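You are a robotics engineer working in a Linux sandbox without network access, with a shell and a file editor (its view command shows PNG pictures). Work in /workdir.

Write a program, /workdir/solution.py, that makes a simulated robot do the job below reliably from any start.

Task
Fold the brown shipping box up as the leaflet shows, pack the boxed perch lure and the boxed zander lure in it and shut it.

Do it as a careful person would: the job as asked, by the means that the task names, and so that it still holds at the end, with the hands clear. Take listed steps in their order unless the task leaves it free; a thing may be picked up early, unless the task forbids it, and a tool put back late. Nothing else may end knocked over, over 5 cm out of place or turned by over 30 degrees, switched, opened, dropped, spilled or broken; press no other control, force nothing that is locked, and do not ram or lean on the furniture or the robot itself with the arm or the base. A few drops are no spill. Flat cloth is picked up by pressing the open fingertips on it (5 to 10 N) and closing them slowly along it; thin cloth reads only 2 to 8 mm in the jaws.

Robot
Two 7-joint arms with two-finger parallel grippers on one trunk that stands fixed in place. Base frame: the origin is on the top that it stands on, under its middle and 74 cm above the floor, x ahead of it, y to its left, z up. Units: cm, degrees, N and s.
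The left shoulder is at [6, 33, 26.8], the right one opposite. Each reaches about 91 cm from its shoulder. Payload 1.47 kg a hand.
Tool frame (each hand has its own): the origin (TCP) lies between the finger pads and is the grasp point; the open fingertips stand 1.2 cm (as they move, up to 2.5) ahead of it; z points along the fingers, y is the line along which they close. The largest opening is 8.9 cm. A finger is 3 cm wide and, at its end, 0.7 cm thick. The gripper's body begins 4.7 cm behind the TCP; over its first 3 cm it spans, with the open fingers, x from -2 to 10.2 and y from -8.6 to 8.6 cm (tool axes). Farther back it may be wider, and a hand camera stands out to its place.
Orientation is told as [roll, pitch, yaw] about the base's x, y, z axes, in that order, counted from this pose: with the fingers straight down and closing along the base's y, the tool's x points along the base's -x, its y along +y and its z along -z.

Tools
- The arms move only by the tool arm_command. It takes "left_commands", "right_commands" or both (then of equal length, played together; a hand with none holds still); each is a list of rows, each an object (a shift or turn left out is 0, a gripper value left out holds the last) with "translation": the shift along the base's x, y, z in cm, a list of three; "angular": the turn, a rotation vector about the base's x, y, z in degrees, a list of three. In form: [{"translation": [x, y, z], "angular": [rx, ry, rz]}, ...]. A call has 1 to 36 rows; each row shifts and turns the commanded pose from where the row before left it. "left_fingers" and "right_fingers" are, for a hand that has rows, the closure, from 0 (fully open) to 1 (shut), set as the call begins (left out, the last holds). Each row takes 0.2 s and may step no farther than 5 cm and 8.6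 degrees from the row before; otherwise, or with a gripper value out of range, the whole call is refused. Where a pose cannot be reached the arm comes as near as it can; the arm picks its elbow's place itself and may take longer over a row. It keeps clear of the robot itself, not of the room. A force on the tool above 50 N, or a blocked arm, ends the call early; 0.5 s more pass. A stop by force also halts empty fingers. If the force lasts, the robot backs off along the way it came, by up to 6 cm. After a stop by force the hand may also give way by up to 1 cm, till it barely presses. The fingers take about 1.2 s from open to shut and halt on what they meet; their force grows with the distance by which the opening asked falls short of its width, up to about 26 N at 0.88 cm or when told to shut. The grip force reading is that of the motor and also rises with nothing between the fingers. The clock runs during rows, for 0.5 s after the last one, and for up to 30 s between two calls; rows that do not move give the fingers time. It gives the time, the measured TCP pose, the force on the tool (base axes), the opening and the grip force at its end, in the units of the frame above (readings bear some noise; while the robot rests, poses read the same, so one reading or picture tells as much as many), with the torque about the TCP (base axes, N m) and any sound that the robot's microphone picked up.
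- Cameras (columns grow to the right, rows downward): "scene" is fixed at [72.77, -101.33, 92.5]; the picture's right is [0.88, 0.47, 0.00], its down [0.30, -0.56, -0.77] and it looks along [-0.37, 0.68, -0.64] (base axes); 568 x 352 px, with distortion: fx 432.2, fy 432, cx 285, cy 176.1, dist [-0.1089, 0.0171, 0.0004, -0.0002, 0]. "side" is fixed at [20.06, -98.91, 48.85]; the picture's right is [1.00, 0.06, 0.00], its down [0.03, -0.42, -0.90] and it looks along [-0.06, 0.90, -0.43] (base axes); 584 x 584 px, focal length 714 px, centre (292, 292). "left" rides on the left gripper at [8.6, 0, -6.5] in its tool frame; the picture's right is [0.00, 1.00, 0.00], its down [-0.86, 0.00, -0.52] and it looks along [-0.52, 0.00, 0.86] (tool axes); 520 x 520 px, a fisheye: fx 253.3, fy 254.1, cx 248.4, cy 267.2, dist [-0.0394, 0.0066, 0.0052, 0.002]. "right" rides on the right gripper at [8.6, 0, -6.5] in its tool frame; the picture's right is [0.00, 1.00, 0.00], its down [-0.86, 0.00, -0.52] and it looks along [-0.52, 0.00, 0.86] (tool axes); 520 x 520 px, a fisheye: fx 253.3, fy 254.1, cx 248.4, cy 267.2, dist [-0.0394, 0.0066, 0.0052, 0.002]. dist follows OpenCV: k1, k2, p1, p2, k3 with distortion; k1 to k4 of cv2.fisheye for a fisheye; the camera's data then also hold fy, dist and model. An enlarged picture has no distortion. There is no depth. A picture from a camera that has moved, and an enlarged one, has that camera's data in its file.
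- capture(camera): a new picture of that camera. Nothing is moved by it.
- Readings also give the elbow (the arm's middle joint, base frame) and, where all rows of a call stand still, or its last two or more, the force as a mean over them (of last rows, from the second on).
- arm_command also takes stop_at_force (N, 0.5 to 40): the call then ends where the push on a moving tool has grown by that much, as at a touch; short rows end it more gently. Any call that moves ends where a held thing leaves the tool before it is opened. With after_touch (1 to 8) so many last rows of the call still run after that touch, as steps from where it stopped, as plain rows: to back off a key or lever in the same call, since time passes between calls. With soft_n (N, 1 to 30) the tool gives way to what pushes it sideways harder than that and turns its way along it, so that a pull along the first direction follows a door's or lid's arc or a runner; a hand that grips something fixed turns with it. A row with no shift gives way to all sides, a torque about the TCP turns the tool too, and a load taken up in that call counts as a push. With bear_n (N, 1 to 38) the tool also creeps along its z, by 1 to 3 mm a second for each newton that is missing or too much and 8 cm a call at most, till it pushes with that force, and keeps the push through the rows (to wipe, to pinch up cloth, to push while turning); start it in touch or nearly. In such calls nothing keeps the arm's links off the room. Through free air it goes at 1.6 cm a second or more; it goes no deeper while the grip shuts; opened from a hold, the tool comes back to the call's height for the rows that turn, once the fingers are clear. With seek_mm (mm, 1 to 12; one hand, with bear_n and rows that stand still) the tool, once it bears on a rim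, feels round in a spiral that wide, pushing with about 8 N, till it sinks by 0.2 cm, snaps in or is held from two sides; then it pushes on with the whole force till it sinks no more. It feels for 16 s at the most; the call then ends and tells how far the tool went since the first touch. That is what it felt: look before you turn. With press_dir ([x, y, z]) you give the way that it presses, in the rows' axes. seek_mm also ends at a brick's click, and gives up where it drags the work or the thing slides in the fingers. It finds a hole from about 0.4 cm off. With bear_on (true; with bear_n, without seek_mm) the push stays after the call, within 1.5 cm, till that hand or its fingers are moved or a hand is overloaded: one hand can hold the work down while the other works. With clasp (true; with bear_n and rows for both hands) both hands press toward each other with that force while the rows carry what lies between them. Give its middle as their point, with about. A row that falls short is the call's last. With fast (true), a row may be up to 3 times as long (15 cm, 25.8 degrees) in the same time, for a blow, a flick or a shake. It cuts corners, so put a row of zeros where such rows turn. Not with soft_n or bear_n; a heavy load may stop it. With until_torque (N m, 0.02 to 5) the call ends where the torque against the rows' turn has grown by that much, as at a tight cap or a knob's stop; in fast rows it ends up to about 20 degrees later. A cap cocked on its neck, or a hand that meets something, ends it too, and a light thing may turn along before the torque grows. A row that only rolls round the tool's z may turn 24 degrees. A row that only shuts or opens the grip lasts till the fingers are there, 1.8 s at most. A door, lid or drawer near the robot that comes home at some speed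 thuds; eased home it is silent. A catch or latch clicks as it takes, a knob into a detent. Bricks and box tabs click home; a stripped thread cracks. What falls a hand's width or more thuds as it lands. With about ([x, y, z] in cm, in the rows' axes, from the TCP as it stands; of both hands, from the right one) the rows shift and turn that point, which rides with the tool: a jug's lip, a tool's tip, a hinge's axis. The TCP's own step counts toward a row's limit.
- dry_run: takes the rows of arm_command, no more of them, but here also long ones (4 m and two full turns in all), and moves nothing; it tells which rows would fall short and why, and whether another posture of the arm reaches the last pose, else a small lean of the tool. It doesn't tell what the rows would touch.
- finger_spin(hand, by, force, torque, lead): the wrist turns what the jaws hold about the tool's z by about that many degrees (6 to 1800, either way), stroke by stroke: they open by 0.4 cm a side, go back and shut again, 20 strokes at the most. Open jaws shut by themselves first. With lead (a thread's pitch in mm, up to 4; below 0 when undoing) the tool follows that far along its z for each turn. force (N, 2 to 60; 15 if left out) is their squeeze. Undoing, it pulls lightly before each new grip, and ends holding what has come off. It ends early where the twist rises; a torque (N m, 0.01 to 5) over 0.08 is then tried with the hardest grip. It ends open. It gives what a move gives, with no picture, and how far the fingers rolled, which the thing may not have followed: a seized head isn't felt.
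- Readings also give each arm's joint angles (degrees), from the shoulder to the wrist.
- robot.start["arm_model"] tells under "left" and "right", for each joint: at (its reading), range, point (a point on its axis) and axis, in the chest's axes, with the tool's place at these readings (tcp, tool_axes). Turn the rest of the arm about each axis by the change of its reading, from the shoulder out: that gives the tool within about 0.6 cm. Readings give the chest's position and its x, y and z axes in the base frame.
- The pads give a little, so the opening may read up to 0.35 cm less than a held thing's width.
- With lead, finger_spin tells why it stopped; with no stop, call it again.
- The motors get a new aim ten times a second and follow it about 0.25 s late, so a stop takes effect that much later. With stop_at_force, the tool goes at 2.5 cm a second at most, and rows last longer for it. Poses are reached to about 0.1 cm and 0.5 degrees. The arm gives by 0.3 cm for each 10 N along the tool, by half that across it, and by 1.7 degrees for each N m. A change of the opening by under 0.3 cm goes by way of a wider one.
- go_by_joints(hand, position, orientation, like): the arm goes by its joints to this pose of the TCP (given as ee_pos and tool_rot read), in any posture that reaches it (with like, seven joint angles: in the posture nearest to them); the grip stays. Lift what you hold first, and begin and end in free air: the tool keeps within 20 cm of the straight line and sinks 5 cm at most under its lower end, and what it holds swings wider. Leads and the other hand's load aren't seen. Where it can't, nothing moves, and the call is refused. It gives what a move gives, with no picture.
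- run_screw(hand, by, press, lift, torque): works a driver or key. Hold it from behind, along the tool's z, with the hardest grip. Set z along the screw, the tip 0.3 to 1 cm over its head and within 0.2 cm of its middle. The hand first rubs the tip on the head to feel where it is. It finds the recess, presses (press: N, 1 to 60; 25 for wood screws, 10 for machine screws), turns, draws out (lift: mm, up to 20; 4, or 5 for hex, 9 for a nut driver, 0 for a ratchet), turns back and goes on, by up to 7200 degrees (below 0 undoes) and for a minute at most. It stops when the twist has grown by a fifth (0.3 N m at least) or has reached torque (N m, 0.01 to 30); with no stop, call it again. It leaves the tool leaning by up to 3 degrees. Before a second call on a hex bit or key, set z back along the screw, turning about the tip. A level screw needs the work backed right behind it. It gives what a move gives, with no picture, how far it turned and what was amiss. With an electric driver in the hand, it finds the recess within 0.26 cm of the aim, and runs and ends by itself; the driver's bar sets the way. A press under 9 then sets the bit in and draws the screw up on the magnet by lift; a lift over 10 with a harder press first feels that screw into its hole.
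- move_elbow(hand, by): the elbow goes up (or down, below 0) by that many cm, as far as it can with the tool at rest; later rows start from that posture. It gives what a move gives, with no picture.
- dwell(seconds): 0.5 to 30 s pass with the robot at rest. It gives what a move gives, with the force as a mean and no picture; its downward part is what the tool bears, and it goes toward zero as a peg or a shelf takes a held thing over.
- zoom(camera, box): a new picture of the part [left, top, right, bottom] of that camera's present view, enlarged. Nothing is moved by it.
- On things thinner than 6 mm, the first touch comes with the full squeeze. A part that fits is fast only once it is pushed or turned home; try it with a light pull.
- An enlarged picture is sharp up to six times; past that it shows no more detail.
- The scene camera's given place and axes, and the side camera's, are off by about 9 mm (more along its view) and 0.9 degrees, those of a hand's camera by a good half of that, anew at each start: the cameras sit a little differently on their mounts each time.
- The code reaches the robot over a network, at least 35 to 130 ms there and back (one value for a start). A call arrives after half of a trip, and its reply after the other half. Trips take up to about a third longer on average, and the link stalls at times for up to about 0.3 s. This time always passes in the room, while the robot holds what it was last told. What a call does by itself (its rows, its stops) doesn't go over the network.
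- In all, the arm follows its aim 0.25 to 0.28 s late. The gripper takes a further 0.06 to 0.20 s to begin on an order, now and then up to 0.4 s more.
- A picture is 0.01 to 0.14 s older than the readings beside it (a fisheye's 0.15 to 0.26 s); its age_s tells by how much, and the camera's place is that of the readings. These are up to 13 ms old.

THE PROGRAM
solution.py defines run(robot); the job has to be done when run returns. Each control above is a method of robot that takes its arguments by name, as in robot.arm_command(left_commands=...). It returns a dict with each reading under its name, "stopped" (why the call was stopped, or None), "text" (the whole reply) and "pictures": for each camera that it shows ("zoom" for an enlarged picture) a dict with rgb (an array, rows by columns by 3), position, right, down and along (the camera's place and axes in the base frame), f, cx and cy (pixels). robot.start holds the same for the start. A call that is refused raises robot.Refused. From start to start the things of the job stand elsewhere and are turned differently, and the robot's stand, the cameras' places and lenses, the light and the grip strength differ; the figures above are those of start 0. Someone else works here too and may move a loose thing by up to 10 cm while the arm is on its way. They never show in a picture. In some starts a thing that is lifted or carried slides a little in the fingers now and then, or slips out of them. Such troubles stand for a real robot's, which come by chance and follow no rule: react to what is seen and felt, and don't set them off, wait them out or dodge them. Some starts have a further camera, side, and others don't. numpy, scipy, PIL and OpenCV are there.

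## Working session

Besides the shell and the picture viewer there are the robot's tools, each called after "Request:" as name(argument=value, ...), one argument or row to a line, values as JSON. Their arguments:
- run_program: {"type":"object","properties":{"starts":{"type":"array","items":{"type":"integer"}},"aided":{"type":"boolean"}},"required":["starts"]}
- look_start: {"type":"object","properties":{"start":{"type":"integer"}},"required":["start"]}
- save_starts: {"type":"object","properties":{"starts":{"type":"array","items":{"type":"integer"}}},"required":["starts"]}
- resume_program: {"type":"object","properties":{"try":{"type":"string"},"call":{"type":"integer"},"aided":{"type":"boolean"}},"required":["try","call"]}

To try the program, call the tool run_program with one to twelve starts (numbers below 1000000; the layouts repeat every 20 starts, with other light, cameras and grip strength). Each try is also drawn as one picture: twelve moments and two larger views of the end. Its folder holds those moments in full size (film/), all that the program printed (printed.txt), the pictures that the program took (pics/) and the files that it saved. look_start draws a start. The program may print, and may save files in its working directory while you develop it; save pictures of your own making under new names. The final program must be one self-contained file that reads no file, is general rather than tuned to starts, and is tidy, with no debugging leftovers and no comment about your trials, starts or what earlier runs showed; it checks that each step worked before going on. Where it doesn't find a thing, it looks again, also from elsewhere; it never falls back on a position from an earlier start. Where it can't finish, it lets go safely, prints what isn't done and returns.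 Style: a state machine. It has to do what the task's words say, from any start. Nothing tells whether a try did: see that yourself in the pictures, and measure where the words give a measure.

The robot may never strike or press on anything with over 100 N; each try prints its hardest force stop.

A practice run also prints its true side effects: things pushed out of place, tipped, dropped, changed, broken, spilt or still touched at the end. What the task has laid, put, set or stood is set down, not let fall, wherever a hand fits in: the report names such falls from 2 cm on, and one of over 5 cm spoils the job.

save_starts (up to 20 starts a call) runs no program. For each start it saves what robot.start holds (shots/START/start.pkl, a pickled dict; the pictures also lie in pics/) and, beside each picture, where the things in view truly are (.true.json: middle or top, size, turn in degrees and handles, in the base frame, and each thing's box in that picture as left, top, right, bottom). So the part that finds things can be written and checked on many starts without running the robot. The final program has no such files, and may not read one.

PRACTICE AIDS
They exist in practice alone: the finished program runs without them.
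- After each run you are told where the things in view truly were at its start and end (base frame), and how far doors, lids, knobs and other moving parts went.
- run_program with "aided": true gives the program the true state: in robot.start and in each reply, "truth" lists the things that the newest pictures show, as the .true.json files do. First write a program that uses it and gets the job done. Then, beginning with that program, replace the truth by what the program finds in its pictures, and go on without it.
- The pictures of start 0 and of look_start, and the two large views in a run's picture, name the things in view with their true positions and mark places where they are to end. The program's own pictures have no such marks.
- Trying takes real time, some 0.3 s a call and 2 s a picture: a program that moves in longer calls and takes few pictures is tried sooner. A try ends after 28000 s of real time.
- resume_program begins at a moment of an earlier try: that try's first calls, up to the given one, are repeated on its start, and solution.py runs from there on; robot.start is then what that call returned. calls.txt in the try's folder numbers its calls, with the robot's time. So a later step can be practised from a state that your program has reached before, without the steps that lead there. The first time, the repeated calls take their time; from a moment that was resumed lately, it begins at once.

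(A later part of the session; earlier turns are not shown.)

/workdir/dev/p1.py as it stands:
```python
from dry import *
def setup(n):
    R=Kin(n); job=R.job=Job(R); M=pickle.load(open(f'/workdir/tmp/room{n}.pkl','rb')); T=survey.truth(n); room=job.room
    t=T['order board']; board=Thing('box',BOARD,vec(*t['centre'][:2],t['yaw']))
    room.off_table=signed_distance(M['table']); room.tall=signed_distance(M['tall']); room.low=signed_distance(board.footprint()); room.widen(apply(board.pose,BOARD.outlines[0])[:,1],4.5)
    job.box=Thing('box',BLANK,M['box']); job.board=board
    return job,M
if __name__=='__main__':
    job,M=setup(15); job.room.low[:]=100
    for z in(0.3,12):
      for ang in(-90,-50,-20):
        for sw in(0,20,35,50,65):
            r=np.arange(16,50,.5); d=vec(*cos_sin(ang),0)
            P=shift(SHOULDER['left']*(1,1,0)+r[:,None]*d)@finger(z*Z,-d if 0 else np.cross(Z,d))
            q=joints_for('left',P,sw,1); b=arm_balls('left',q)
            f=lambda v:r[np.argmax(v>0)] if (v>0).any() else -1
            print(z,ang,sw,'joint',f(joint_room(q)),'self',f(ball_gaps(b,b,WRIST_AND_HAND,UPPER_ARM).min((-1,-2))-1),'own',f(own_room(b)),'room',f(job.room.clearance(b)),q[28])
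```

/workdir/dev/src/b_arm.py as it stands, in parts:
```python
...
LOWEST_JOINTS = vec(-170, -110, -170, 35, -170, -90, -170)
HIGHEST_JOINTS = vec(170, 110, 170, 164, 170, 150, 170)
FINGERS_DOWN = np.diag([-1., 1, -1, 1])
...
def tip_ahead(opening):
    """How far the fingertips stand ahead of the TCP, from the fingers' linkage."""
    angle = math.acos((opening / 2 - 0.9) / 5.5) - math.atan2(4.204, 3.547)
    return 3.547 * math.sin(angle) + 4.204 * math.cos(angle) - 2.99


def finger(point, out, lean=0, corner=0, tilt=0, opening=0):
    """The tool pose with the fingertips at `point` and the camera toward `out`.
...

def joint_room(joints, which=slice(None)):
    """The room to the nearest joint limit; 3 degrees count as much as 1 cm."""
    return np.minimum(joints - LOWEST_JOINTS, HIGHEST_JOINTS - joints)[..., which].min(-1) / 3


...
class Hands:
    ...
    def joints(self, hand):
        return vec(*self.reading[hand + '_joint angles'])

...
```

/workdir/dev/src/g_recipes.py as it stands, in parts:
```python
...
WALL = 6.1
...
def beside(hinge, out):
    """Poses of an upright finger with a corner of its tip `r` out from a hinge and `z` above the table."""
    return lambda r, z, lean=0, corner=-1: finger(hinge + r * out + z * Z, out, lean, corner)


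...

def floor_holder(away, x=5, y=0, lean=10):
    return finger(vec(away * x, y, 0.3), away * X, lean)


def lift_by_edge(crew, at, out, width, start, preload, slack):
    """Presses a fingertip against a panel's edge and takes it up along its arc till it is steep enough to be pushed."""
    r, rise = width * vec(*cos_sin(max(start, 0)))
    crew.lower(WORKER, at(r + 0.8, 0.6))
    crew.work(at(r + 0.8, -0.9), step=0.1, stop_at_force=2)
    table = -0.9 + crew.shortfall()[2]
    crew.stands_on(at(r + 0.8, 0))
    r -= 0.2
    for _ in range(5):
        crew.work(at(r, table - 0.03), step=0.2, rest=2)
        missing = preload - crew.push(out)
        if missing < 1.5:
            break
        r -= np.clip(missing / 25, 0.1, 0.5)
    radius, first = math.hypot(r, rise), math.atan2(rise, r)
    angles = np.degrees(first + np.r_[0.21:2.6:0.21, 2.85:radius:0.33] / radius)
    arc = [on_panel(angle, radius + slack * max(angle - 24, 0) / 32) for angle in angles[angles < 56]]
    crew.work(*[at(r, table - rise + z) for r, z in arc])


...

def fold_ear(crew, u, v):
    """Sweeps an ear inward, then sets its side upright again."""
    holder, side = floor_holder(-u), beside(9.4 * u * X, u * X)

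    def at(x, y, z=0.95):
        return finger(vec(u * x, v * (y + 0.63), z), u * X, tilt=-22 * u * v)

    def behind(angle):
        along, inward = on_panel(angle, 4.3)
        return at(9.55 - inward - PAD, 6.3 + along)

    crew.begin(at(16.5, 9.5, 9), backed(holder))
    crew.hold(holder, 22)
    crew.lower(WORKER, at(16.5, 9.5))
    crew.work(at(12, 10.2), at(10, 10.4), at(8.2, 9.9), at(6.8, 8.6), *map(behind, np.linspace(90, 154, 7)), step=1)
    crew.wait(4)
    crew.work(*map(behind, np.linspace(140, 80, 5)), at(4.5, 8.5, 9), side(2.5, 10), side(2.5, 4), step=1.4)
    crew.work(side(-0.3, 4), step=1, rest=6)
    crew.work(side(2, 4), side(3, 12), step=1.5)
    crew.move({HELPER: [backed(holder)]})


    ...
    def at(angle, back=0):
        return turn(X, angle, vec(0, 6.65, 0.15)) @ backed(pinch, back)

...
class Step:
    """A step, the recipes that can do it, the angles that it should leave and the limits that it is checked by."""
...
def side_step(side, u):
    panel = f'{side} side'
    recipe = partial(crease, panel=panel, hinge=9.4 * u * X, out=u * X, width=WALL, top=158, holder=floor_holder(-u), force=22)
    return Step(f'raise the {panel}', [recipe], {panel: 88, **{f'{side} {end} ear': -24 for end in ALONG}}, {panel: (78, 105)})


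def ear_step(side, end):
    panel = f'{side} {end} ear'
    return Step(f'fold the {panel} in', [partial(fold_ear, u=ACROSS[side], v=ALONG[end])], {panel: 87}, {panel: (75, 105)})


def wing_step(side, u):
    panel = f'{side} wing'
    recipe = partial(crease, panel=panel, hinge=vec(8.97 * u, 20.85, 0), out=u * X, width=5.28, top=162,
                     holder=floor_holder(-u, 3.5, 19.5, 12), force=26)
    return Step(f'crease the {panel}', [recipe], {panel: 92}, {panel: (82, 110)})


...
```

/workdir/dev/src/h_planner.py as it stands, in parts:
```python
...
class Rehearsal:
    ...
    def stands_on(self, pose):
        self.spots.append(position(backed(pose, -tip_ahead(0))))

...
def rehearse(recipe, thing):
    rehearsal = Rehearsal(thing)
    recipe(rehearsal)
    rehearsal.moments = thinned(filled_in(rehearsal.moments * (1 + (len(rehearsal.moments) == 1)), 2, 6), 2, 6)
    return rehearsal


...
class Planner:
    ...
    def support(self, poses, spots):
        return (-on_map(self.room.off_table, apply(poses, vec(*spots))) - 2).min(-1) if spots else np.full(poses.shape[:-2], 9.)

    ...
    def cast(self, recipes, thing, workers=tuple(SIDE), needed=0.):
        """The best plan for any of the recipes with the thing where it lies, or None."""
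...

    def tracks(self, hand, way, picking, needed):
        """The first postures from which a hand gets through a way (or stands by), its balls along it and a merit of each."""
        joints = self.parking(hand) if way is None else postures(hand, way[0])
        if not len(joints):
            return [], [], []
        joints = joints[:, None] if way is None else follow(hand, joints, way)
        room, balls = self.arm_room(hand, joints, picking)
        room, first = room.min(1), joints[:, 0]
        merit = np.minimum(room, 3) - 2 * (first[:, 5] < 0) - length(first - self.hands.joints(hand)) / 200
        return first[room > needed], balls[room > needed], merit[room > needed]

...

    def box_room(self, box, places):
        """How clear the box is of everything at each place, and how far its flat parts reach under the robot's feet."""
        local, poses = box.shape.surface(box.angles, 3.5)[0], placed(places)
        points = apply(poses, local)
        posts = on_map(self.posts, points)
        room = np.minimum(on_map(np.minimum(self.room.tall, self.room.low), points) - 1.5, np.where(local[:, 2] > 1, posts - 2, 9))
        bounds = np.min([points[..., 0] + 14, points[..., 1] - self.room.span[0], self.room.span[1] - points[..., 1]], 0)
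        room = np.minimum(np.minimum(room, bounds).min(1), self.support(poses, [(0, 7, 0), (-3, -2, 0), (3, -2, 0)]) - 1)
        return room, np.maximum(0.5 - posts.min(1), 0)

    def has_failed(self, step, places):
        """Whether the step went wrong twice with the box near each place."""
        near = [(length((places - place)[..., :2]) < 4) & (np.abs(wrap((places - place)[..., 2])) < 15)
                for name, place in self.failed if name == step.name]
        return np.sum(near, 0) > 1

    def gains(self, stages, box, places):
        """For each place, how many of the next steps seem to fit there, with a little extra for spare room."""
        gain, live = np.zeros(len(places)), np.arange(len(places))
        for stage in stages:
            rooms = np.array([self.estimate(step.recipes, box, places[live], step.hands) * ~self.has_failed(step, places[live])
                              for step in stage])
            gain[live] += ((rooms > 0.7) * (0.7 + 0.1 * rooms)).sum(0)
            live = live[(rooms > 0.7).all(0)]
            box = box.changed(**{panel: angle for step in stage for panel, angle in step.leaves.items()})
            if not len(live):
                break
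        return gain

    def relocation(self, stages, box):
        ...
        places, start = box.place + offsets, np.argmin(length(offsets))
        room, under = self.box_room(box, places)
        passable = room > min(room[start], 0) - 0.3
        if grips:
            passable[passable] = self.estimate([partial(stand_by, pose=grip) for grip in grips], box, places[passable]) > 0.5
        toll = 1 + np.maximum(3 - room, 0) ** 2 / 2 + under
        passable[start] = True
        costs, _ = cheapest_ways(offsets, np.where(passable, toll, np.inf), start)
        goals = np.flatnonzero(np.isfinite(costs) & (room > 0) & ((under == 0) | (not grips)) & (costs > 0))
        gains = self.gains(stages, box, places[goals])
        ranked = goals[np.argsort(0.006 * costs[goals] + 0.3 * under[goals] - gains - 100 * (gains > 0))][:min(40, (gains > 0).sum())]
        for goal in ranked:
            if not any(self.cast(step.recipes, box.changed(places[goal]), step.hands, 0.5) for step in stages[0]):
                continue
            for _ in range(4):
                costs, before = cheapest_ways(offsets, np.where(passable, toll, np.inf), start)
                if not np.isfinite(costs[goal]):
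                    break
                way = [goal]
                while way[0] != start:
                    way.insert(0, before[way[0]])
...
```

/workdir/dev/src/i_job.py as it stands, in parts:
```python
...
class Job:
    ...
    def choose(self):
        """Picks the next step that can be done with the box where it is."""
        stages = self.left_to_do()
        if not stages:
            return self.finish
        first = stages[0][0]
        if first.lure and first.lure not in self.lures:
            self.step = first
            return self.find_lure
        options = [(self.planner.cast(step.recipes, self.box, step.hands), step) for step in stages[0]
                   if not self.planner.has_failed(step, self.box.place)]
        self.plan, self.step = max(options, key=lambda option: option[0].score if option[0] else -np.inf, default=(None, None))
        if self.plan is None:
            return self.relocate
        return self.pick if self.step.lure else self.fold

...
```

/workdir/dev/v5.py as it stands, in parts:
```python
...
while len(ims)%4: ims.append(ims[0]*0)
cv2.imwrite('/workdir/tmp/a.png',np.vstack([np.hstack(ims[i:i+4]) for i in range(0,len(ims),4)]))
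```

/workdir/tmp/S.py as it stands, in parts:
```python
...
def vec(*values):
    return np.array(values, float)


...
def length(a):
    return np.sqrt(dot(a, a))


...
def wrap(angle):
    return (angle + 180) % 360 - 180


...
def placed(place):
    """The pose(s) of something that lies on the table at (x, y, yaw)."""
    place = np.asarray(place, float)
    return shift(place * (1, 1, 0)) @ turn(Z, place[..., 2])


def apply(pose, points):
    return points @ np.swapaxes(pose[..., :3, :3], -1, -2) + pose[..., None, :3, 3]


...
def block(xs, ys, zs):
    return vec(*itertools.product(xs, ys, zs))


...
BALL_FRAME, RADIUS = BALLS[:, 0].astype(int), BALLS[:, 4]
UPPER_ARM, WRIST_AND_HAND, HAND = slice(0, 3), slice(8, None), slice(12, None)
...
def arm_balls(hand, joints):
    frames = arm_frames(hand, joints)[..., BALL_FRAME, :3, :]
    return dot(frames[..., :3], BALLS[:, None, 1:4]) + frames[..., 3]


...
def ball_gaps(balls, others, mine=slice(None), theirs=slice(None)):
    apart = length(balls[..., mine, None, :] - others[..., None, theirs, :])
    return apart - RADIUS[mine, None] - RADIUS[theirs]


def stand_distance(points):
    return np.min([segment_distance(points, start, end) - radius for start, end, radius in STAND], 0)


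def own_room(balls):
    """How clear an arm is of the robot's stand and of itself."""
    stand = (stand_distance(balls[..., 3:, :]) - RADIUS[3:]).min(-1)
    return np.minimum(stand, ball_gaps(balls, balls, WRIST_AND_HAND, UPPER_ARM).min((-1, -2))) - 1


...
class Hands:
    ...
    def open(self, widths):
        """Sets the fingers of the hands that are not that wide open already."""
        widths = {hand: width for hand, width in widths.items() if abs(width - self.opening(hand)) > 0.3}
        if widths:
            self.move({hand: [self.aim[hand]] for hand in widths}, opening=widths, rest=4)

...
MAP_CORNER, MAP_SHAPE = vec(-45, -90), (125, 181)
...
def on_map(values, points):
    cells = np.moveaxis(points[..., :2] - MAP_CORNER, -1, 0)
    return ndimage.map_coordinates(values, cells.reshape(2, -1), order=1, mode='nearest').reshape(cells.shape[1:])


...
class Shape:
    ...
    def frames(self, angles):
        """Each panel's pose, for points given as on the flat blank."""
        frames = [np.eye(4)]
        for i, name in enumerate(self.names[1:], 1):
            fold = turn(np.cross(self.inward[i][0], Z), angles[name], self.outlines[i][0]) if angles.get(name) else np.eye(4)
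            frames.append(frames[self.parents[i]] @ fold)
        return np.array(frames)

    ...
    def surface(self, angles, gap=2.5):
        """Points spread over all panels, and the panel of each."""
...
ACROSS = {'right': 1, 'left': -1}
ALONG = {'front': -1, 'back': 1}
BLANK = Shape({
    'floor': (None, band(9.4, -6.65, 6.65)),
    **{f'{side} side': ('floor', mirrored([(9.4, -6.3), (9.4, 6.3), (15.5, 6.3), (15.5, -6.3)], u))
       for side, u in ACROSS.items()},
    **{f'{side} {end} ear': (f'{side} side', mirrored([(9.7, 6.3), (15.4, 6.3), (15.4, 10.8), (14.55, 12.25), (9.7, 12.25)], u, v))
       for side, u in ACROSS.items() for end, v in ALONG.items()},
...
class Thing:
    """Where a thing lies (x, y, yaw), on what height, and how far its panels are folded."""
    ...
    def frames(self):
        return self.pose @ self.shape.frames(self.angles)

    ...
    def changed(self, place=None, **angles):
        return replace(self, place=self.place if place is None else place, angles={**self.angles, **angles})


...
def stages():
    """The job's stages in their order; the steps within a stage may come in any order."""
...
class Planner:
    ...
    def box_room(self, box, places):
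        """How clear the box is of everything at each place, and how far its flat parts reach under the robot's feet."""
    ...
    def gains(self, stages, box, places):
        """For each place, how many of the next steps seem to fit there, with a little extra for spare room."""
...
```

```bash
cd /workdir; sed -e 's/left hand would fall short: row [0-9, ]*(row//' -e "s/the arm would meet the robot's body/BODY/" -e 's/(1 is at the shoulder)//' -e 's/; short.*//' runs/045_start15/printed.txt | cut -c1-150
```

```text
20 1 -1 -40 0.3 row 15 r 31 [ 62.7  34.5 -26.9 181.2  -8.6 -73.2 195.9] own [-2.  -4.1] |  15: BODY
20 1 -1 -40 10 row 10 r 39 [-24.  -16.7  46.1 172.4 -41.6 -28.  215.1] own [4.5 2.6] |  10: BODY
20 1 -1 -20 0.3 row 19 r 21 [  35.7  -15.3    9.1  171.5 -194.1   -4.   383.8] own [-0.2 -2. ] |  19: BODY
20 1 -1 -20 10 row 13 r 26 [ 16.2 -64.9  34.5 182.5  45.   44.4 153.8] own [-1.  -2.6] |  13: BODY
20 1 -1 0 0.3 row 14 r 25 [ -8.  -21.8  55.5 171.4  41.4  27.6 152.4] own [4.6 3.1] |  14: BODY
20 1 -1 0 10 row 18 r 16 [ 12.3 -78.9  28.  179.9  28.   78.9 157.3] own [-1.2 -2.4] |  18: BODY
20 1 -1 20 0.3 row 20 r 16 [-13.1 -25.8  57.9 170.5  30.3  49.7 158. ] own [3.  1.5] |  20: BODY
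20 1 -1 20 10 row 19 r 14 [ -3.7 -52.2  40.5 166.7  25.6  80.5 154. ] own [ 0.1 -1.3] |  19: BODY
20 1 0 -40 0.3 row 17 r 27 [ 62.   45.9 -23.4 185.2  -6.3 -88.1 108.6] own [-6.2 -8.3] |  17: BODY
20 1 0 -40 10 row 14 r 31 [-12.7 -34.2  19.4 184.7 -71.4 -30.  140.7] own [-2.9 -4.4] |  14: BODY
20 1 0 -20 0.3 row 18 r 23 [  33.3  -11.6   10.2  168.  -194.3   -3.7  292.8] own [ 1.6 -0.2] |  18: BODY
20 1 0 -20 10 row 15 r 23 [ 22.5 -89.5  31.6 189.2  38.6  62.6  70.6] own [-4.1 -5.4] |  15: joint 2, 4 at its end 
20 1 0 0 0.3 row 18 r 19 [  9.4 -37.7  47.5 182.4  49.8  36.1  61.4] own [-1.2 -2.7] |  18: BODY
20 1 0 0 10 row 19 r 14 [ 14.5 -86.   25.7 181.8  25.8  84.4  68.7] own [-0.6 -1.4] |  19: BODY
20 1 0 20 0.3 row 23 r 11 [ -0.3 -36.6  51.1 178.6  36.3  55.1  65.8] own [ 1.2 -0.3] |  23: BODY
20 1 0 20 10 row 21 r 11 [  1.6 -60.5  36.1 171.3  24.4  85.5  64.3] own [3.2 1.8] |  21: BODY
20 1 1 -40 0.3 row 15 r 31 [ 63.2  34.7 -27.4 181.2  -8.8 -73.3  16.2] own [-2.  -4.1] |  15: BODY
20 1 1 -40 10 row 14 r 31 [-13.9 -34.4  20.6 184.5 -71.6 -30.6  51.2] own [-2.9 -4.4] |  14: BODY
20 1 1 -20 0.3 row 20 r 19 [  38.   -19.4    8.1  174.9 -193.2   -4.8  204.1] own [-2.  -3.8] |  20: BODY
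20 1 1 -20 10 row 15 r 23 [ 22.3 -89.5  31.9 189.2  38.9  62.7 -19.6] own [-4.1 -5.4] |  15: joint 2, 4 at its end 
20 1 1 0 0.3 row 18 r 19 [  8.9 -37.9  48.2 182.3  50.5  36.4 -29. ] own [-1.2 -2.7] |  18: BODY
20 1 1 0 10 row 21 r 11 [  16.9 -102.6   22.2  184.8   21.8   98.1  -20. ] own [-2.1 -2.9] |  21: BODY
20 1 1 20 0.3 row 24 r 10 [  3.5 -41.5  50.1 181.3  38.6  58.3 -24.7] own [-0.3 -1.7] | every row is in reach
20 1 1 20 10 row 22 r 10 [  3.3 -65.7  34.8 173.5  24.2  89.  -26.1] own [ 0.9 -0.5] | every row is in reach
45 1 -1 -40 0.3 row 14 r 33 [-37.5 -27.7  92.8 167.4 160.5  27.7  50.4] own [5.2 3.2] |  14: BODY
45 1 -1 -40 10 row 11 r 37 [ -6.4 -30.8  60.1 164.1 121.3  13.1  86.1] own [8.6 6.3] |  11: BODY
45 1 -1 -20 0.3 row 19 r 21 [ 36.6 -16.7  21.  174.5 147.   -3.1  55.5] own [-0.2 -2. ] |  19: BODY
45 1 -1 -20 10 row 13 r 26 [  4.  -73.6  48.9 180.4  61.3  56.6 143.4] own [-0.4 -2.1] |  13: BODY
45 1 -1 0 0.3 row 14 r 25 [-23.4 -35.5  75.1 168.8  61.6  39.7 138.7] own [5.2 3.8] |  14: BODY
45 1 -1 0 10 row 18 r 16 [  0.6 -85.7  39.6 178.5  39.5  86.9 146.6] own [-1.2 -2.4] |  18: BODY
45 1 -1 20 0.3 row 20 r 16 [-24.4 -37.3  73.1 168.9  44.5  57.6 147.2] own [3.  1.5] |  20: BODY
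45 1 -1 20 10 row 19 r 14 [-13.3 -59.7  49.6 165.8  32.8  85.8 145.8] own [ 0.1 -1.3] |  19: BODY
45 1 0 -40 0.3 row 14 r 33 [-38.5 -17.2  86.1 166.1 167.   24.6 -57.8] own [5.2 3.2] |  14: BODY
45 1 0 -40 10 row 13 r 33 [  9.5 -39.6  53.  174.  115.6  12.8   8.2] own [3.6 1. ] |  13: BODY
45 1 0 -20 0.3 row 20 r 19 [ 39.9 -19.8  12.7 175.9 158.9  -4.6 -51.7] own [-2.  -3.8] |  20: BODY
45 1 0 -20 10 row 15 r 23 [ 15.1 -93.6  42.8 187.9  51.6  69.8  63. ] own [-3.8 -5.3] |  15: joint 2, 4 at its end 
45 1 0 0 0.3 row 18 r 19 [ -1.5 -46.5  63.4 180.6  63.9  46.2  52.7] own [-0.7 -2.3] |  18: BODY
45 1 0 0 10 row 19 r 14 [  4.  -91.5  36.2 180.6  36.2  91.   58.7] own [-0.4 -1.3] |  19: BODY
45 1 0 20 0.3 row 22 r 13 [-13.7 -40.7  65.9 174.6  45.3  59.2  58.2] own [2.8 1.3] |  22: BODY
45 1 0 20 10 row 21 r 11 [ -6.6 -66.2  44.1 170.5  30.5  89.8  57. ] own [3.2 1.8] |  21: BODY
45 1 1 -40 0.3 row 14 r 33 [ -36.9  -30.1   93.9  167.7  159.2   28.5 -125.8] own [5.2 3.2] |  14: BODY
45 1 1 -40 10 row 13 r 33 [ 10.6 -38.3  51.4 173.6 116.6  11.5 -83.6] own [3.8 1.3] |  13: BODY
45 1 1 -20 0.3 row 15 r 28 [  -4.4   -4.4   54.4  161.   142.3   -2.9 -127.1] own [6.9 5.1] |  15: joint 5, 7 at its end 
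45 1 1 -20 10 row 15 r 23 [ 14.3 -94.2  43.8 187.7  52.9  70.8 -27.7] own [-3.8 -5.3] |  15: joint 2, 4 at its end 
45 1 1 0 0.3 row 18 r 19 [ -3.2 -48.7  65.9 180.3  66.2  48.6 -38.6] own [-0.6 -2.2] |  18: BODY
45 1 1 0 10 row 21 r 11 [   7.  -106.6   31.6  183.7   31.1  103.4  -30. ] own [-2.  -2.9] |  21: BODY
45 1 1 20 0.3 row 24 r 10 [ -5.5 -50.1  64.3 179.9  50.2  66.3 -32.9] own [-0.  -1.5] | every row is in reach
45 1 1 20 10 row 22 r 10 [ -5.7 -72.1  43.7 172.5  30.8  94.  -34.6] own [ 0.9 -0.5] | every row is in reach
35 -1 -1 -40 0.3 row 13 r 35 [-171.9   -0.6  206.7  161.2 -179.8   21.7   -0.5] own [7.2 5.2] |  13: BODY; s
35 -1 -1 -40 10 row 16 r 27 [-144.7   42.4  180.4  172.8 -180.9   -9.6    1.5] own [-1.3 -3.3] |  16: BODY
35 -1 -1 -20 0.3 row 19 r 21 [-144.6   15.1  184.7  171.  -187.3   -4.2   12.3] own [-0.2 -2. ] |  19: BODY
35 -1 -1 -20 10 row 17 r 19 [ -16.6  -49.4   20.3  172.7 -140.2  -44.8  -62.3] own [-1.  -2.8] |  17: BODY
35 -1 -1 0 0.3 row 19 r 17 [ -54.3  -14.2   76.3  161.6 -146.5  -25.7  -44.3] own [ 0.2 -1.2] |  19: BODY
35 -1 -1 0 10 row 18 r 16 [ -30.7  -38.1   44.   160.5 -147.8  -53.6  -49. ] own [-1.2 -2.4] |  18: BODY
35 -1 -1 20 0.3 row 22 r 13 [ -84.8  -32.4  108.1  153.2 -141.7  -44.5  -48.4] own [ 0.  -1.4] |  22: BODY
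35 -1 -1 20 10 row 18 r 16 [ -63.4  -27.3   84.9  144.4 -156.1  -61.2  -34.7] own [1.5 0.1] |  18: BODY
35 -1 0 -40 0.3 row 9 r 44 [-173.5  -13.7  205.7  144.6 -172.2   17.  -103.9] own [15.4 13.4] |  9: the arm would meet the r
35 -1 0 -40 10 row 16 r 27 [-144.2   42.4  181.3  172.8 -182.7   -9.6  -85.5] own [-1.3 -3.3] |  16: BODY
35 -1 0 -20 0.3 row 20 r 19 [-142.9   19.3  185.7  174.6 -189.2   -4.8  -73.2] own [-2.  -3.8] |  20: BODY
35 -1 0 -20 10 row 18 r 17 [ -15.1  -53.9   16.1  175.  -144.3  -47.1 -150.9] own [-1.1 -2.8] |  18: BODY
35 -1 0 0 0.3 row 20 r 16 [ -44.2  -13.7   66.   164.2 -148.8  -24.7 -132.6] own [3.9 2.4] |  20: BODY
35 -1 0 0 10 row 19 r 14 [ -27.6  -40.3   40.   163.  -149.2  -54.2 -139.3] own [1.9 0.5] |  19: BODY
35 -1 0 20 0.3 row 23 r 11 [ -83.4  -29.7  107.   155.8 -143.7  -42.3 -137.1] own [3.2 1.7] |  23: BODY
35 -1 0 20 10 row 20 r 13 [ -52.3  -25.9   74.3  150.1 -158.4  -59.6 -123.5] own [4.7 3.2] |  20: BODY
35 -1 1 -40 0.3 row 14 r 33 [-168.4    3.   204.3  165.2 -181.    22.5  182.4] own [5.2 3.2] |  14: joint 5, 7 at its end 
35 -1 1 -40 10 row 12 r 35 [-143.9   19.6  177.7  158.1 -177.1   -1.5  175.8] own [6.8 4.8] |  12: BODY; s
35 -1 1 -20 0.3 row 15 r 28 [-58.2 -21.7  74.5 175.9 -69.1 -28.3  55.2] own [ 1.6 -0. ] |  15: BODY
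35 -1 1 -20 10 row 18 r 17 [ -20.6  -55.8   18.5  175.8 -141.   -49.7  113.5] own [-1.1 -2.8] |  18: BODY
35 -1 1 0 0.3 row 21 r 14 [ -42.1  -19.    59.8  168.6 -141.   -26.6  125.3] own [2.3 0.8] |  21: BODY
35 -1 1 0 10 row 19 r 14 [ -31.6  -42.8   42.   163.5 -146.7  -56.   126.6] own [ 1.1 -0.3] |  19: BODY
35 -1 1 20 0.3 row 24 r 10 [ -79.2  -31.3  101.8  159.3 -141.   -42.4  128.4] own [2.4 1. ] | every row is in reach
35 -1 1 20 10 row 20 r 13 [ -54.8  -30.9   74.6  150.7 -154.7  -61.4  140.5] own [3.8 2.4] |  20: BODY
```

```bash
cd /workdir/dev; cat > p2.py <<'EOF'
from dry import *
import re
for l in open('/workdir/runs/045_start15/printed.txt'):
    m=re.match(r'(\S+ \S+ \S+ \S+ \S+) row \d+ r (\d+) \[(.*?)\] own \[(.*?)\] \| (.*)',l)
    if not m or 'body' not in m.group(5)[:140] and 'meet the r' not in m.group(5): continue
    q=vec(*map(float,m.group(3).split())); b=arm_balls('left',q); g=ball_gaps(b,b,slice(7,None),UPPER_ARM).min(-1)
    if own_room(b)>0: print(m.group(1).ljust(18),q[[3,4,5]],g[:12],np.round((stand_distance(b[3:])-RADIUS[3:]).min(),1))
EOF
python3 p2.py
```

```text
20 1 -1 -40 10     [172.4 -41.6 -28. ] [ 3.1  7.4  3.6  9.9 13.7 16.5 20.2 20.2 24.9 24.9 24.9 19. ] 7.3
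20 1 -1 0 0.3      [171.4  41.4  27.6] [ 3.6  4.1  7.9 12.2 13.1 14.3 16.6 16.6 20.  20.  22.1 11.7] 7.1
20 1 -1 20 0.3     [170.5  30.3  49.7] [ 4.   5.1  7.9 12.7 11.9 12.1 13.4 13.4 15.8 15.8 19.   6.8] 2.5
20 1 0 20 10       [171.3  24.4  85.5] [ 3.6  5.   7.3 10.   6.8  5.5  7.2  3.2  9.   3.2  6.9  8.6] 2.8
45 1 -1 -40 0.3    [167.4 160.5  27.7] [ 5.4  7.2  9.1  4.2  9.9 13.6 18.  18.  23.5 23.5 21.5 20.5] 5.5
45 1 -1 -40 10     [164.1 121.3  13.1] [ 6.9  7.3 12.1  7.8 11.6 14.4 18.1 18.1 22.9 22.9 22.8 17.2] 12.0
45 1 -1 0 0.3      [168.8  61.6  39.7] [ 4.8  4.8  9.8 12.3 13.1 14.4 16.7 16.7 20.  20.  22.1 11.7] 7.2
45 1 -1 20 0.3     [168.9  44.5  57.6] [ 4.7  5.3  9.3 12.7 11.9 12.1 13.4 13.4 15.8 15.8 19.   6.8] 2.5
45 1 0 -40 0.3     [166.1 167.   24.6] [ 6.   8.2  9.4  4.2  9.9 13.6 18.6 17.5 24.3 22.8 20.4 22.9] 5.5
45 1 0 -40 10      [174.  115.6  12.8] [ 2.4  2.   7.1  3.7  7.4 10.2 15.2 12.9 20.4 17.5 16.3 18.7] 7.2
45 1 0 20 0.3      [174.6  45.3  59.2] [ 2.1  2.4  6.3  9.8  9.   9.5 12.9  9.1 16.3 11.1 12.9 14.7] 4.3
45 1 0 20 10       [170.5  30.5  89.8] [ 4.   5.1  7.9 10.   6.8  5.5  7.2  3.2  9.   3.2  6.9  8.6] 2.8
45 1 1 -40 0.3     [167.7 159.2  28.5] [ 5.3  7.   9.   4.2  9.9 13.6 18.  18.  23.5 23.5 19.1 25.1] 5.5
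45 1 1 -40 10      [173.6 116.6  11.5] [ 2.6  2.3  7.3  3.7  7.4 10.2 14.1 14.1 19.  19.  13.7 23. ] 7.5
35 -1 -1 -40 0.3   [ 161.2 -179.8   21.7] [ 8.2 11.3 11.3  6.2 11.8 15.4 19.8 19.8 25.3 25.2 23.4 21.8] 7.6
35 -1 -1 20 10     [ 144.4 -156.1  -61.2] [14.3 20.8 18.6 14.2 11.1  9.9  9.6  9.6 10.2 10.2 15.   1.1] 3.7
35 -1 0 -40 0.3    [ 144.6 -172.2   17. ] [14.2 20.  19.2 14.3 19.6 23.  28.1 26.4 33.6 31.3 29.5 31.7] 15.9
35 -1 0 0 0.3      [ 164.2 -148.8  -24.7] [ 6.8 11.2  8.3  3.4  4.6  6.3 10.8  7.7 15.3 11.4 11.4 13.8] 4.1
35 -1 0 0 10       [ 163.  -149.2  -54.2] [ 7.4 11.8  8.9  5.2  2.9  2.4  5.4  1.5  8.5  3.4  5.5  7.8] 2.6
35 -1 0 20 0.3     [ 155.8 -143.7  -42.3] [10.6 15.7 12.4  8.3  7.7  8.2 11.7  8.  15.3 10.2 11.8 13.8] 2.8
35 -1 0 20 10      [ 150.1 -158.4  -59.6] [12.7 17.9 15.9 11.4  8.2  6.9  8.6  4.7 10.3  4.4  8.3  9.8] 4.3
35 -1 1 -40 10     [ 158.1 -177.1   -1.5] [ 9.5 13.  12.8  5.7  9.5 12.3 16.1 16.1 20.9 20.9 15.6 25.1] 11.4
35 -1 1 0 0.3      [ 168.6 -141.   -26.6] [ 4.8  9.2  5.7  1.9  3.2  5.   8.2  8.2 12.5 12.5  7.  18. ] 1.8
35 -1 1 20 10      [ 150.7 -154.7  -61.4] [12.5 17.8 15.4 11.4  8.2  6.9  6.8  6.8  7.6  7.6  3.4 16.7] 5.8
```

```bash
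cd /workdir/dev; cat > p3.py <<'EOF'
from p1 import *
def show(job,M,boxes,name='/workdir/tmp/a.png',extra=None):
    im=np.full(MAP_SHAPE+(3,),40,'u1'); im[job.room.off_table<0]=110; im[job.room.tall<0]=(60,60,220); im[job.room.low<0]=(220,120,60); im[job.planner.posts<0]=230
    if extra is not None:
        for p in extra: im[tuple((np.round(p[:2])-MAP_CORNER).astype(int))]=(0,255,0)
    s=4; im=cv2.resize(im,None,fx=s,fy=s,interpolation=cv2.INTER_NEAREST)
    for b,col in zip(boxes,((0,255,255),(255,0,255),(255,255,0))):
        for f,o in zip(b.frames(),BLANK.outlines): cv2.polylines(im,[np.round((apply(f,o)[:,:2]-MAP_CORNER+.5)[:,::-1]*s).astype(np.int32)],True,col)
    return np.ascontiguousarray(im[15*s:110*s,20*s:165*s][::-1,::-1])
if __name__=='__main__':
    ims=[]
    for n in map(int,sys.argv[1:]):
        job,M=setup(n); P=job.planner; box=job.box
        places=box.place+block(np.arange(-9,40,3),np.arange(-36,37,3),[0]); room,under=P.box_room(box,places)
        print(n,'start',P.box_room(box,box.place[None]),(room>0).sum())
        g=P.gains(stages()[:1],box,places)
        im=show(job,M,[box],extra=places[room>0])
        for p,k in zip(places,g):
            if k>0: cv2.circle(im,(int((74.5-p[1])*4),int((64.5-p[0])*4)),4,(0,0,255) if k<1.2 else (255,255,255))
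        cv2.putText(im,str(n),(5,20),0,.7,(255,255,255),2); ims.append(im)
    while len(ims)%2: ims.append(ims[0]*0)
    cv2.imwrite('/workdir/tmp/a.png',np.vstack([np.hstack(ims[i:i+2]) for i in range(0,len(ims),2)]))
EOF
python3 p3.py 0 5 18 10 14 13
```

```text
0 start (array([-1.7]), array([5.6])) 27
5 start (array([4.3]), array([5.3])) 89
18 start (array([1.4]), array([4.7])) 83
10 start (array([-7.9]), array([4.9])) 48
14 start (array([2.5]), array([4.])) 71
13 start (array([1.9]), array([5.7])) 70
```

View /workdir/tmp/a.png

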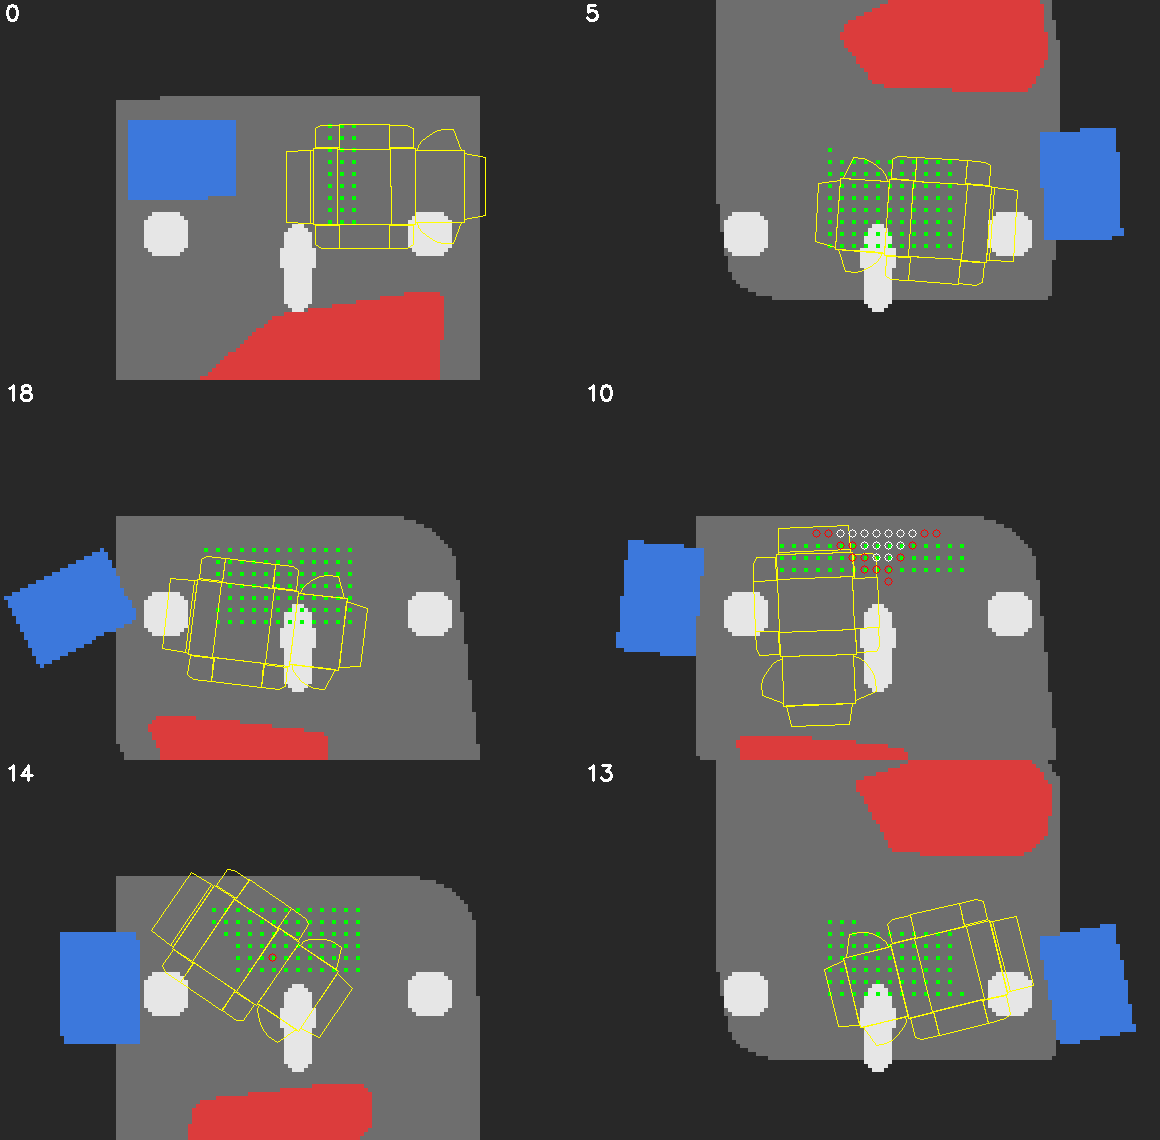

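```bash
cd /workdir/dev; python3 - <<'EOF'
s=open('src/g_recipes.py').read()
s=s.replace('''def floor_holder(away, x=5, y=0, lean=10):
    return finger(vec(away * x, y, 0.3), away * X, lean)
''','''def holders(away, x, y, lean):
    """Ways to hold a flat panel down from its one side: with the camera turned away, or along the panel."""
    return [finger(vec(away * x, y, 0.3), away * X, lean),
            *(finger(vec(away * 2.5, y, 0.3), v * Y, tilt=6 * away * v) for v in (1, -1))]
''')
s=s.replace("    crew.stands_on(at(r + 0.8, 0))\n","")
s=s.replace('''def fold_ear(crew, u, v):
    """Sweeps an ear inward, then sets its side upright again."""
    holder, side = floor_holder(-u), beside(9.4 * u * X, u * X)
''','''def fold_ear(crew, u, v, holder):
    """Sweeps an ear inward, then sets its side upright again."""
    side = beside(9.4 * u * X, u * X)
''')
s=s.replace('''    recipe = partial(crease, panel=panel, hinge=9.4 * u * X, out=u * X, width=WALL, top=158, holder=floor_holder(-u), force=22)
    return Step(f'raise the {panel}', [recipe],''','''    recipes = [partial(crease, panel=panel, hinge=9.4 * u * X, out=u * X, width=WALL, top=158, holder=holder, force=22)
               for holder in holders(-u, 5, 0, 10)]
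    return Step(f'raise the {panel}', recipes,''')
s=s.replace('''    panel = f'{side} {end} ear'
    return Step(f'fold the {panel} in', [partial(fold_ear, u=ACROSS[side], v=ALONG[end])],''','''    panel, u, v = f'{side} {end} ear', ACROSS[side], ALONG[end]
    recipes = [partial(fold_ear, u=u, v=v, holder=holder)
               for holder in (holders(-u, 5, 0, 10)[0], finger(vec(-3 * u, -2 * v, 0.3), -v * Y, 10))]
    return Step(f'fold the {panel} in', recipes,''')
s=s.replace('''    recipe = partial(crease, panel=panel, hinge=vec(8.97 * u, 20.85, 0), out=u * X, width=5.28, top=162,
                     holder=floor_holder(-u, 3.5, 19.5, 12), force=26)
    return Step(f'crease the {panel}', [recipe],''','''    recipes = [partial(crease, panel=panel, hinge=vec(8.97 * u, 20.85, 0), out=u * X, width=5.28, top=162, holder=holder, force=26)
               for holder in holders(-u, 3.5, 19.5, 12)]
    return Step(f'crease the {panel}', recipes,''')
open('src/g_recipes.py','w').write(s)

s=open('src/h_planner.py').read()
a=s.index("    def box_room("); b=s.index("    def has_failed(")
s=s[:a]+'''    def box_room(self, box, places):
        """How clear the box is of everything at each place, and how far its flat parts reach under the robot's feet."""
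        local, poses = box.shape.surface(box.angles, 3.5)[0], placed(places)
        points, now = apply(poses, local), apply(box.pose, local)
        posts = on_map(self.posts, points)
        room = np.minimum(on_map(np.minimum(self.room.tall, self.room.low), points) - 1.5, np.where(local[:, 2] > 1, posts - 2, 9))
        lowest, highest = np.minimum((-20, self.room.span[0]), now.min(0)[:2]), np.maximum((99, self.room.span[1]), now.max(0)[:2])
        room = np.minimum(room, np.minimum(points[..., :2] - lowest, highest - points[..., :2]).min(2)).min(1)
        return np.minimum(room, self.support(poses, [(0, 7, 0), (-3, -2, 0), (3, -2, 0)]) - 1), np.maximum(0.5 - posts.min(1), 0)

    def suits(self, step, box, places):
        """Whether at each place the panels that the step raises are free of the robot's feet, and it has not failed there twice."""
        before, after = (BLANK.surface(angles, 3.5)[0] for angles in (box.angles, {**box.angles, **step.leaves}))
        raised = np.concatenate([before, after])[np.tile(length(after - before) > 1, 2)]
        free = on_map(self.posts, apply(placed(places), raised)).min(-1, initial=9) > 1
        near = [(length((places - place)[..., :2]) < 4) & (np.abs(wrap((places - place)[..., 2])) < 15)
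                for name, place in self.failed if name == step.name]
        return free & (np.sum(near, 0) < 2)

'''+s[s.index("    def gains("):]
s=s.replace("* ~self.has_failed(step, places[live])","* self.suits(step, box, places[live])")
s=s.replace(" & ((under == 0) | (not grips))","")
s=s.replace("if not any(self.cast(step.recipes, box.changed(places[goal]), step.hands, 0.5) for step in stages[0]):","if not any(self.plan(step, box.changed(places[goal]), 0.5) for step in stages[0]):")
s=s.replace('''    def tracks(self''','''    def plan(self, step, box, needed=0.):
        return self.cast(step.recipes, box, step.hands, needed) if self.suits(step, box, box.place) else None

    def tracks(self''')
s=s.replace('''        room, first = room.min(1), joints[:, 0]''','''        room, first = np.minimum(room, wrist_room(joints)).min(1), joints[:, 0]''')
s=s.replace('''                        if k:
''','''                        own = np.minimum(own, wrist_room(joints))
                        if k:
''')
open('src/h_planner.py','w').write(s)

s=open('src/i_job.py').read()
s=s.replace('''        options = [(self.planner.cast(step.recipes, self.box, step.hands), step) for step in stages[0]
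                   if not self.planner.has_failed(step, self.box.place)]
        self.plan, self.step = max(options, key=lambda option: option[0].score if option[0] else -np.inf, default=(None, None))''','''        options = [(self.planner.plan(step, self.box), step) for step in stages[0]]
        self.plan, self.step = max(options, key=lambda option: option[0].score if option[0] else -np.inf)''')
open('src/i_job.py','w').write(s)

s=open('src/b_arm.py').read()
s=s.replace("170, 110, 170, 164,","170, 110, 170, 166,")
s=s.replace('''def joint_room(joints, which=slice(None)):
    """The room to the nearest joint limit; 3 degrees count as much as 1 cm."""
    return np.minimum(joints - LOWEST_JOINTS, HIGHEST_JOINTS - joints)[..., which].min(-1) / 3
''','''def joint_room(joints):
    """The room to the nearest joint limit; 3 degrees count as much as 1 cm."""
    return np.minimum(joints - LOWEST_JOINTS, HIGHEST_JOINTS - joints).min(-1) / 3


def wrist_room(joints):
    """The room to a stretched wrist, where the arm follows a way badly."""
    return (np.abs(joints[..., 5]) - 10) / 3
''')
open('src/b_arm.py','w').write(s)
EOF
cat > p4.py <<'EOF'
"""gripper-gripper and gripper-box clearances of every recipe, from fine point clouds"""
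from dry import *
def cloud(o):
    P=[]; t=tip_ahead(o)-2.42
    def cub(x0,x1,y0,y1,z0,z1): P.append(block(*[np.linspace(a,b,max(2,int(abs(b-a)/.45)+1)) for a,b in((x0,x1),(y0,y1),(z0,z1))]))
    for z in np.arange(-15.3,-4.6,.5): k=(z+15.3)/10.6; cub(-3.7+1.4*k,3.7-1.4*k,-4.7-.4*k,4.7+.4*k,z,z+.01)
    cub(-3.7,3.7,-3.7,3.7,-25,-15.3); cub(-5.6,-3.3,-1.3,1.3,-12,-8.3); cub(7.5,10.9,-1.3,1.3,-10,-6.6)
    n=len(np.concatenate(P))
    for s in(1,-1):
        cub(-.8,.8,s*(o/2+.6),s*(o/2+1.35),-2.2+t,1.65+t)
        for k in np.linspace(0,1,8): cub(-.8,.8,s*(o/2+1.4+3.7*k-.5),s*(o/2+1.4+3.7*k),-1.7-1.9*k+t,-4.5)
        cub(-1.55,1.55,s*o/2,s*(o/2+.68),-1.5+t,2.42+t)
    return np.concatenate(P),n
box=Thing('box',BLANK,np.zeros(3))
for stage in stages():
    after=box.changed(**{k:v for st in stage for k,v in st.leaves.items()})
    for st in stage:
        for i,r in enumerate(st.recipes):
            R=rehearse(r,box); M=R.moments; out=''
            C=[cloud(4.8 if o is None else o) for o in R.openings[:M.shape[1]]]
            if M.shape[1]>1:
                tree=cKDTree(C[1][0]); d=[tree.query(apply(np.linalg.inv(m[1])@m[0],C[0][0][::3]))[0].min() for m in M]; out=f'hands {min(d):.1f}@{np.argmin(d)}/{len(M)}'
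            pts,own=BLANK.surface(after.angles if len(stage)>1 else box.angles,.4); names=np.array(BLANK.names)[own]
            keep=(pts[:,2]>1)&~np.isin(names,list(st.leaves)); 
            if keep.any():
              for k in range(M.shape[1]):
                tree=cKDTree(pts[keep]); q=[tree.query(apply(m[k],C[k][0])) for m in M]; j=np.argmin([a[0].min() for a in q]); p=q[j][0].argmin()
                out+=f' | {"WH"[k]} box {q[j][0][p]-.15:.1f}@{j} {names[keep][q[j][1][p]]} {C[k][0][p]}'
            print(st.name.ljust(28),i,out)
    box=after
EOF
python3 p4.py; python3 p3.py 0 5 18 10 14 13
```

```text
raise the right side         0 hands 4.7@12/21 | W box 14.7@12 left side [-5.6 -1.3 -8.3] | H box 1.9@18 left side [1.6 0.7 0.5]
raise the right side         1 hands 2.1@12/21 | W box 14.7@12 left side [-5.6 -1.3 -8.3] | H box 1.3@3 left side [-0.3 -5.1 -3.6]
raise the right side         2 hands 2.1@12/21 | W box 14.7@12 left side [-5.6 -1.3 -8.3] | H box 1.3@3 left side [-0.3  5.1 -3.6]
raise the left side          0 hands 4.7@12/21 | W box 14.7@12 right side [-5.6 -1.3 -8.3] | H box 1.9@18 right side [1.6 0.7 0.5]
raise the left side          1 hands 2.1@12/21 | W box 14.7@12 right side [-5.6 -1.3 -8.3] | H box 1.3@3 right side [-0.3  5.1 -3.6]
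raise the left side          2 hands 2.1@12/21 | W box 14.7@12 right side [-5.6 -1.3 -8.3] | H box 1.3@3 right side [-0.3 -5.1 -3.6]
fold the right front ear in  0 hands 3.8@13/30 | W box -0.0@23 right side [-1.   0.7  0.5] | H box 1.5@4 left front ear [ 0.8 -5.1 -3.6]
fold the right front ear in  1 hands 2.9@12/30 | W box -0.0@23 right side [-1.   0.7  0.5] | H box 1.7@4 left side [ 0.8 -5.1 -3.6]
fold the right back ear in   0 hands 3.8@13/30 | W box -0.0@23 right side [-1.   0.7  0.5] | H box 1.5@4 left front ear [ 0.8 -5.1 -3.6]
fold the right back ear in   1 hands 2.7@12/30 | W box -0.0@23 right side [-1.   0.7  0.5] | H box 1.7@4 left side [ 0.8  5.1 -3.6]
fold the left front ear in   0 hands 3.8@13/30 | W box -0.0@23 left side [-1.  -0.7  0.5] | H box 1.5@4 right front ear [ 0.8  5.1 -3.6]
fold the left front ear in   1 hands 2.7@12/30 | W box -0.0@23 left side [-1.  -0.7  0.5] | H box 1.7@4 right side [ 0.8  5.1 -3.6]
fold the left back ear in    0 hands 3.8@13/30 | W box -0.0@23 left side [-1.  -0.7  0.5] | H box 1.5@4 right front ear [ 0.8  5.1 -3.6]
fold the left back ear in    1 hands 2.9@12/30 | W box -0.0@23 left side [-1.  -0.7  0.5] | H box 1.7@4 right side [ 0.8 -5.1 -3.6]
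fold the front wall          0 hands 0.0@25/34 | W box 0.5@23 right front ear [ 0.8 -3.5 -2.8] | H box 0.9@3 left back ear [ 0.8 -5.1 -3.6]
fold the front wall          1 hands 0.0@24/34 | W box 0.5@23 left front ear [ 0.8  3.5 -2.8] | H box 0.9@3 right back ear [ 0.8  5.1 -3.6]
crease the right wing        0 hands 3.5@11/19 | W box 2.6@11 flap [-0.3 -4.  -3. ] | H box 2.3@3 flap [ 0.8  5.1 -3.6]
crease the right wing        1 hands 1.9@11/19 | W box 2.6@11 flap [-0.3 -4.  -3. ] | H box 1.5@3 left wing [ 0.3 -5.1 -3.6]
crease the right wing        2 hands 1.9@11/19 | W box 2.6@11 flap [-0.3 -4.  -3. ] | H box 1.5@3 left wing [-0.3  5.1 -3.6]
crease the left wing         0 hands 3.5@11/19 | W box 2.6@11 flap [-0.3  4.  -3. ] | H box 2.3@3 flap [ 0.8 -5.1 -3.6]
crease the left wing         1 hands 1.9@11/19 | W box 2.6@11 flap [-0.3  4.  -3. ] | H box 1.5@3 right wing [ 0.3  5.1 -3.6]
crease the left wing         2 hands 1.9@11/19 | W box 2.6@11 flap [-0.3  4.  -3. ] | H box 1.5@3 right wing [-0.3 -5.1 -3.6]
crease the flap              0 hands 3.3@10/18 | W box 5.4@10 left wing [-0.8 -4.6 -3.3] | H box 2.9@3 right back ear [ 2.3  5.1 -4.8]
crease the flap              1 hands 3.3@10/18 | W box 5.4@10 right wing [-0.8  4.6 -3.3] | H box 2.9@3 left back ear [ 2.3 -5.1 -4.8]
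raise the back wall          0 hands 2.6@16/26 | W box 1.0@7 right wing [-1.6  1.3 -0.4] | H box 0.9@3 left side [ 0.8  5.1 -3.6]
raise the back wall          1 hands 2.8@16/26 | W box 1.0@7 left wing [-1.6 -1.3 -0.4] | H box 0.9@3 right side [ 0.8 -5.1 -3.6]
pack the perch lure          0  | W box 0.7@4 inner wall [-0.3  3.8  1.5]
pack the perch lure          1  | W box 0.7@4 inner wall [-0.3 -3.8  1.5]
pack the zander lure         0  | W box 1.6@3 back wall [-0.8 -3.8  1.5]
pack the zander lure         1  | W box 1.6@3 back wall [-0.8  3.8  1.5]
shut the lid                 0 hands 0.9@24/32 | W box 3.6@11 left wing [ 2.3 -5.1 -4.8] | H box -0.1@28 inner wall [ 0.  -2.2  2.5]
0 start (array([0.]), array([5.6])) 27
5 start (array([4.3]), array([5.3])) 100
18 start (array([6.3]), array([4.7])) 107
10 start (array([0.]), array([4.9])) 80
14 start (array([2.5]), array([4.])) 82
13 start (array([1.9]), array([5.7])) 82
```

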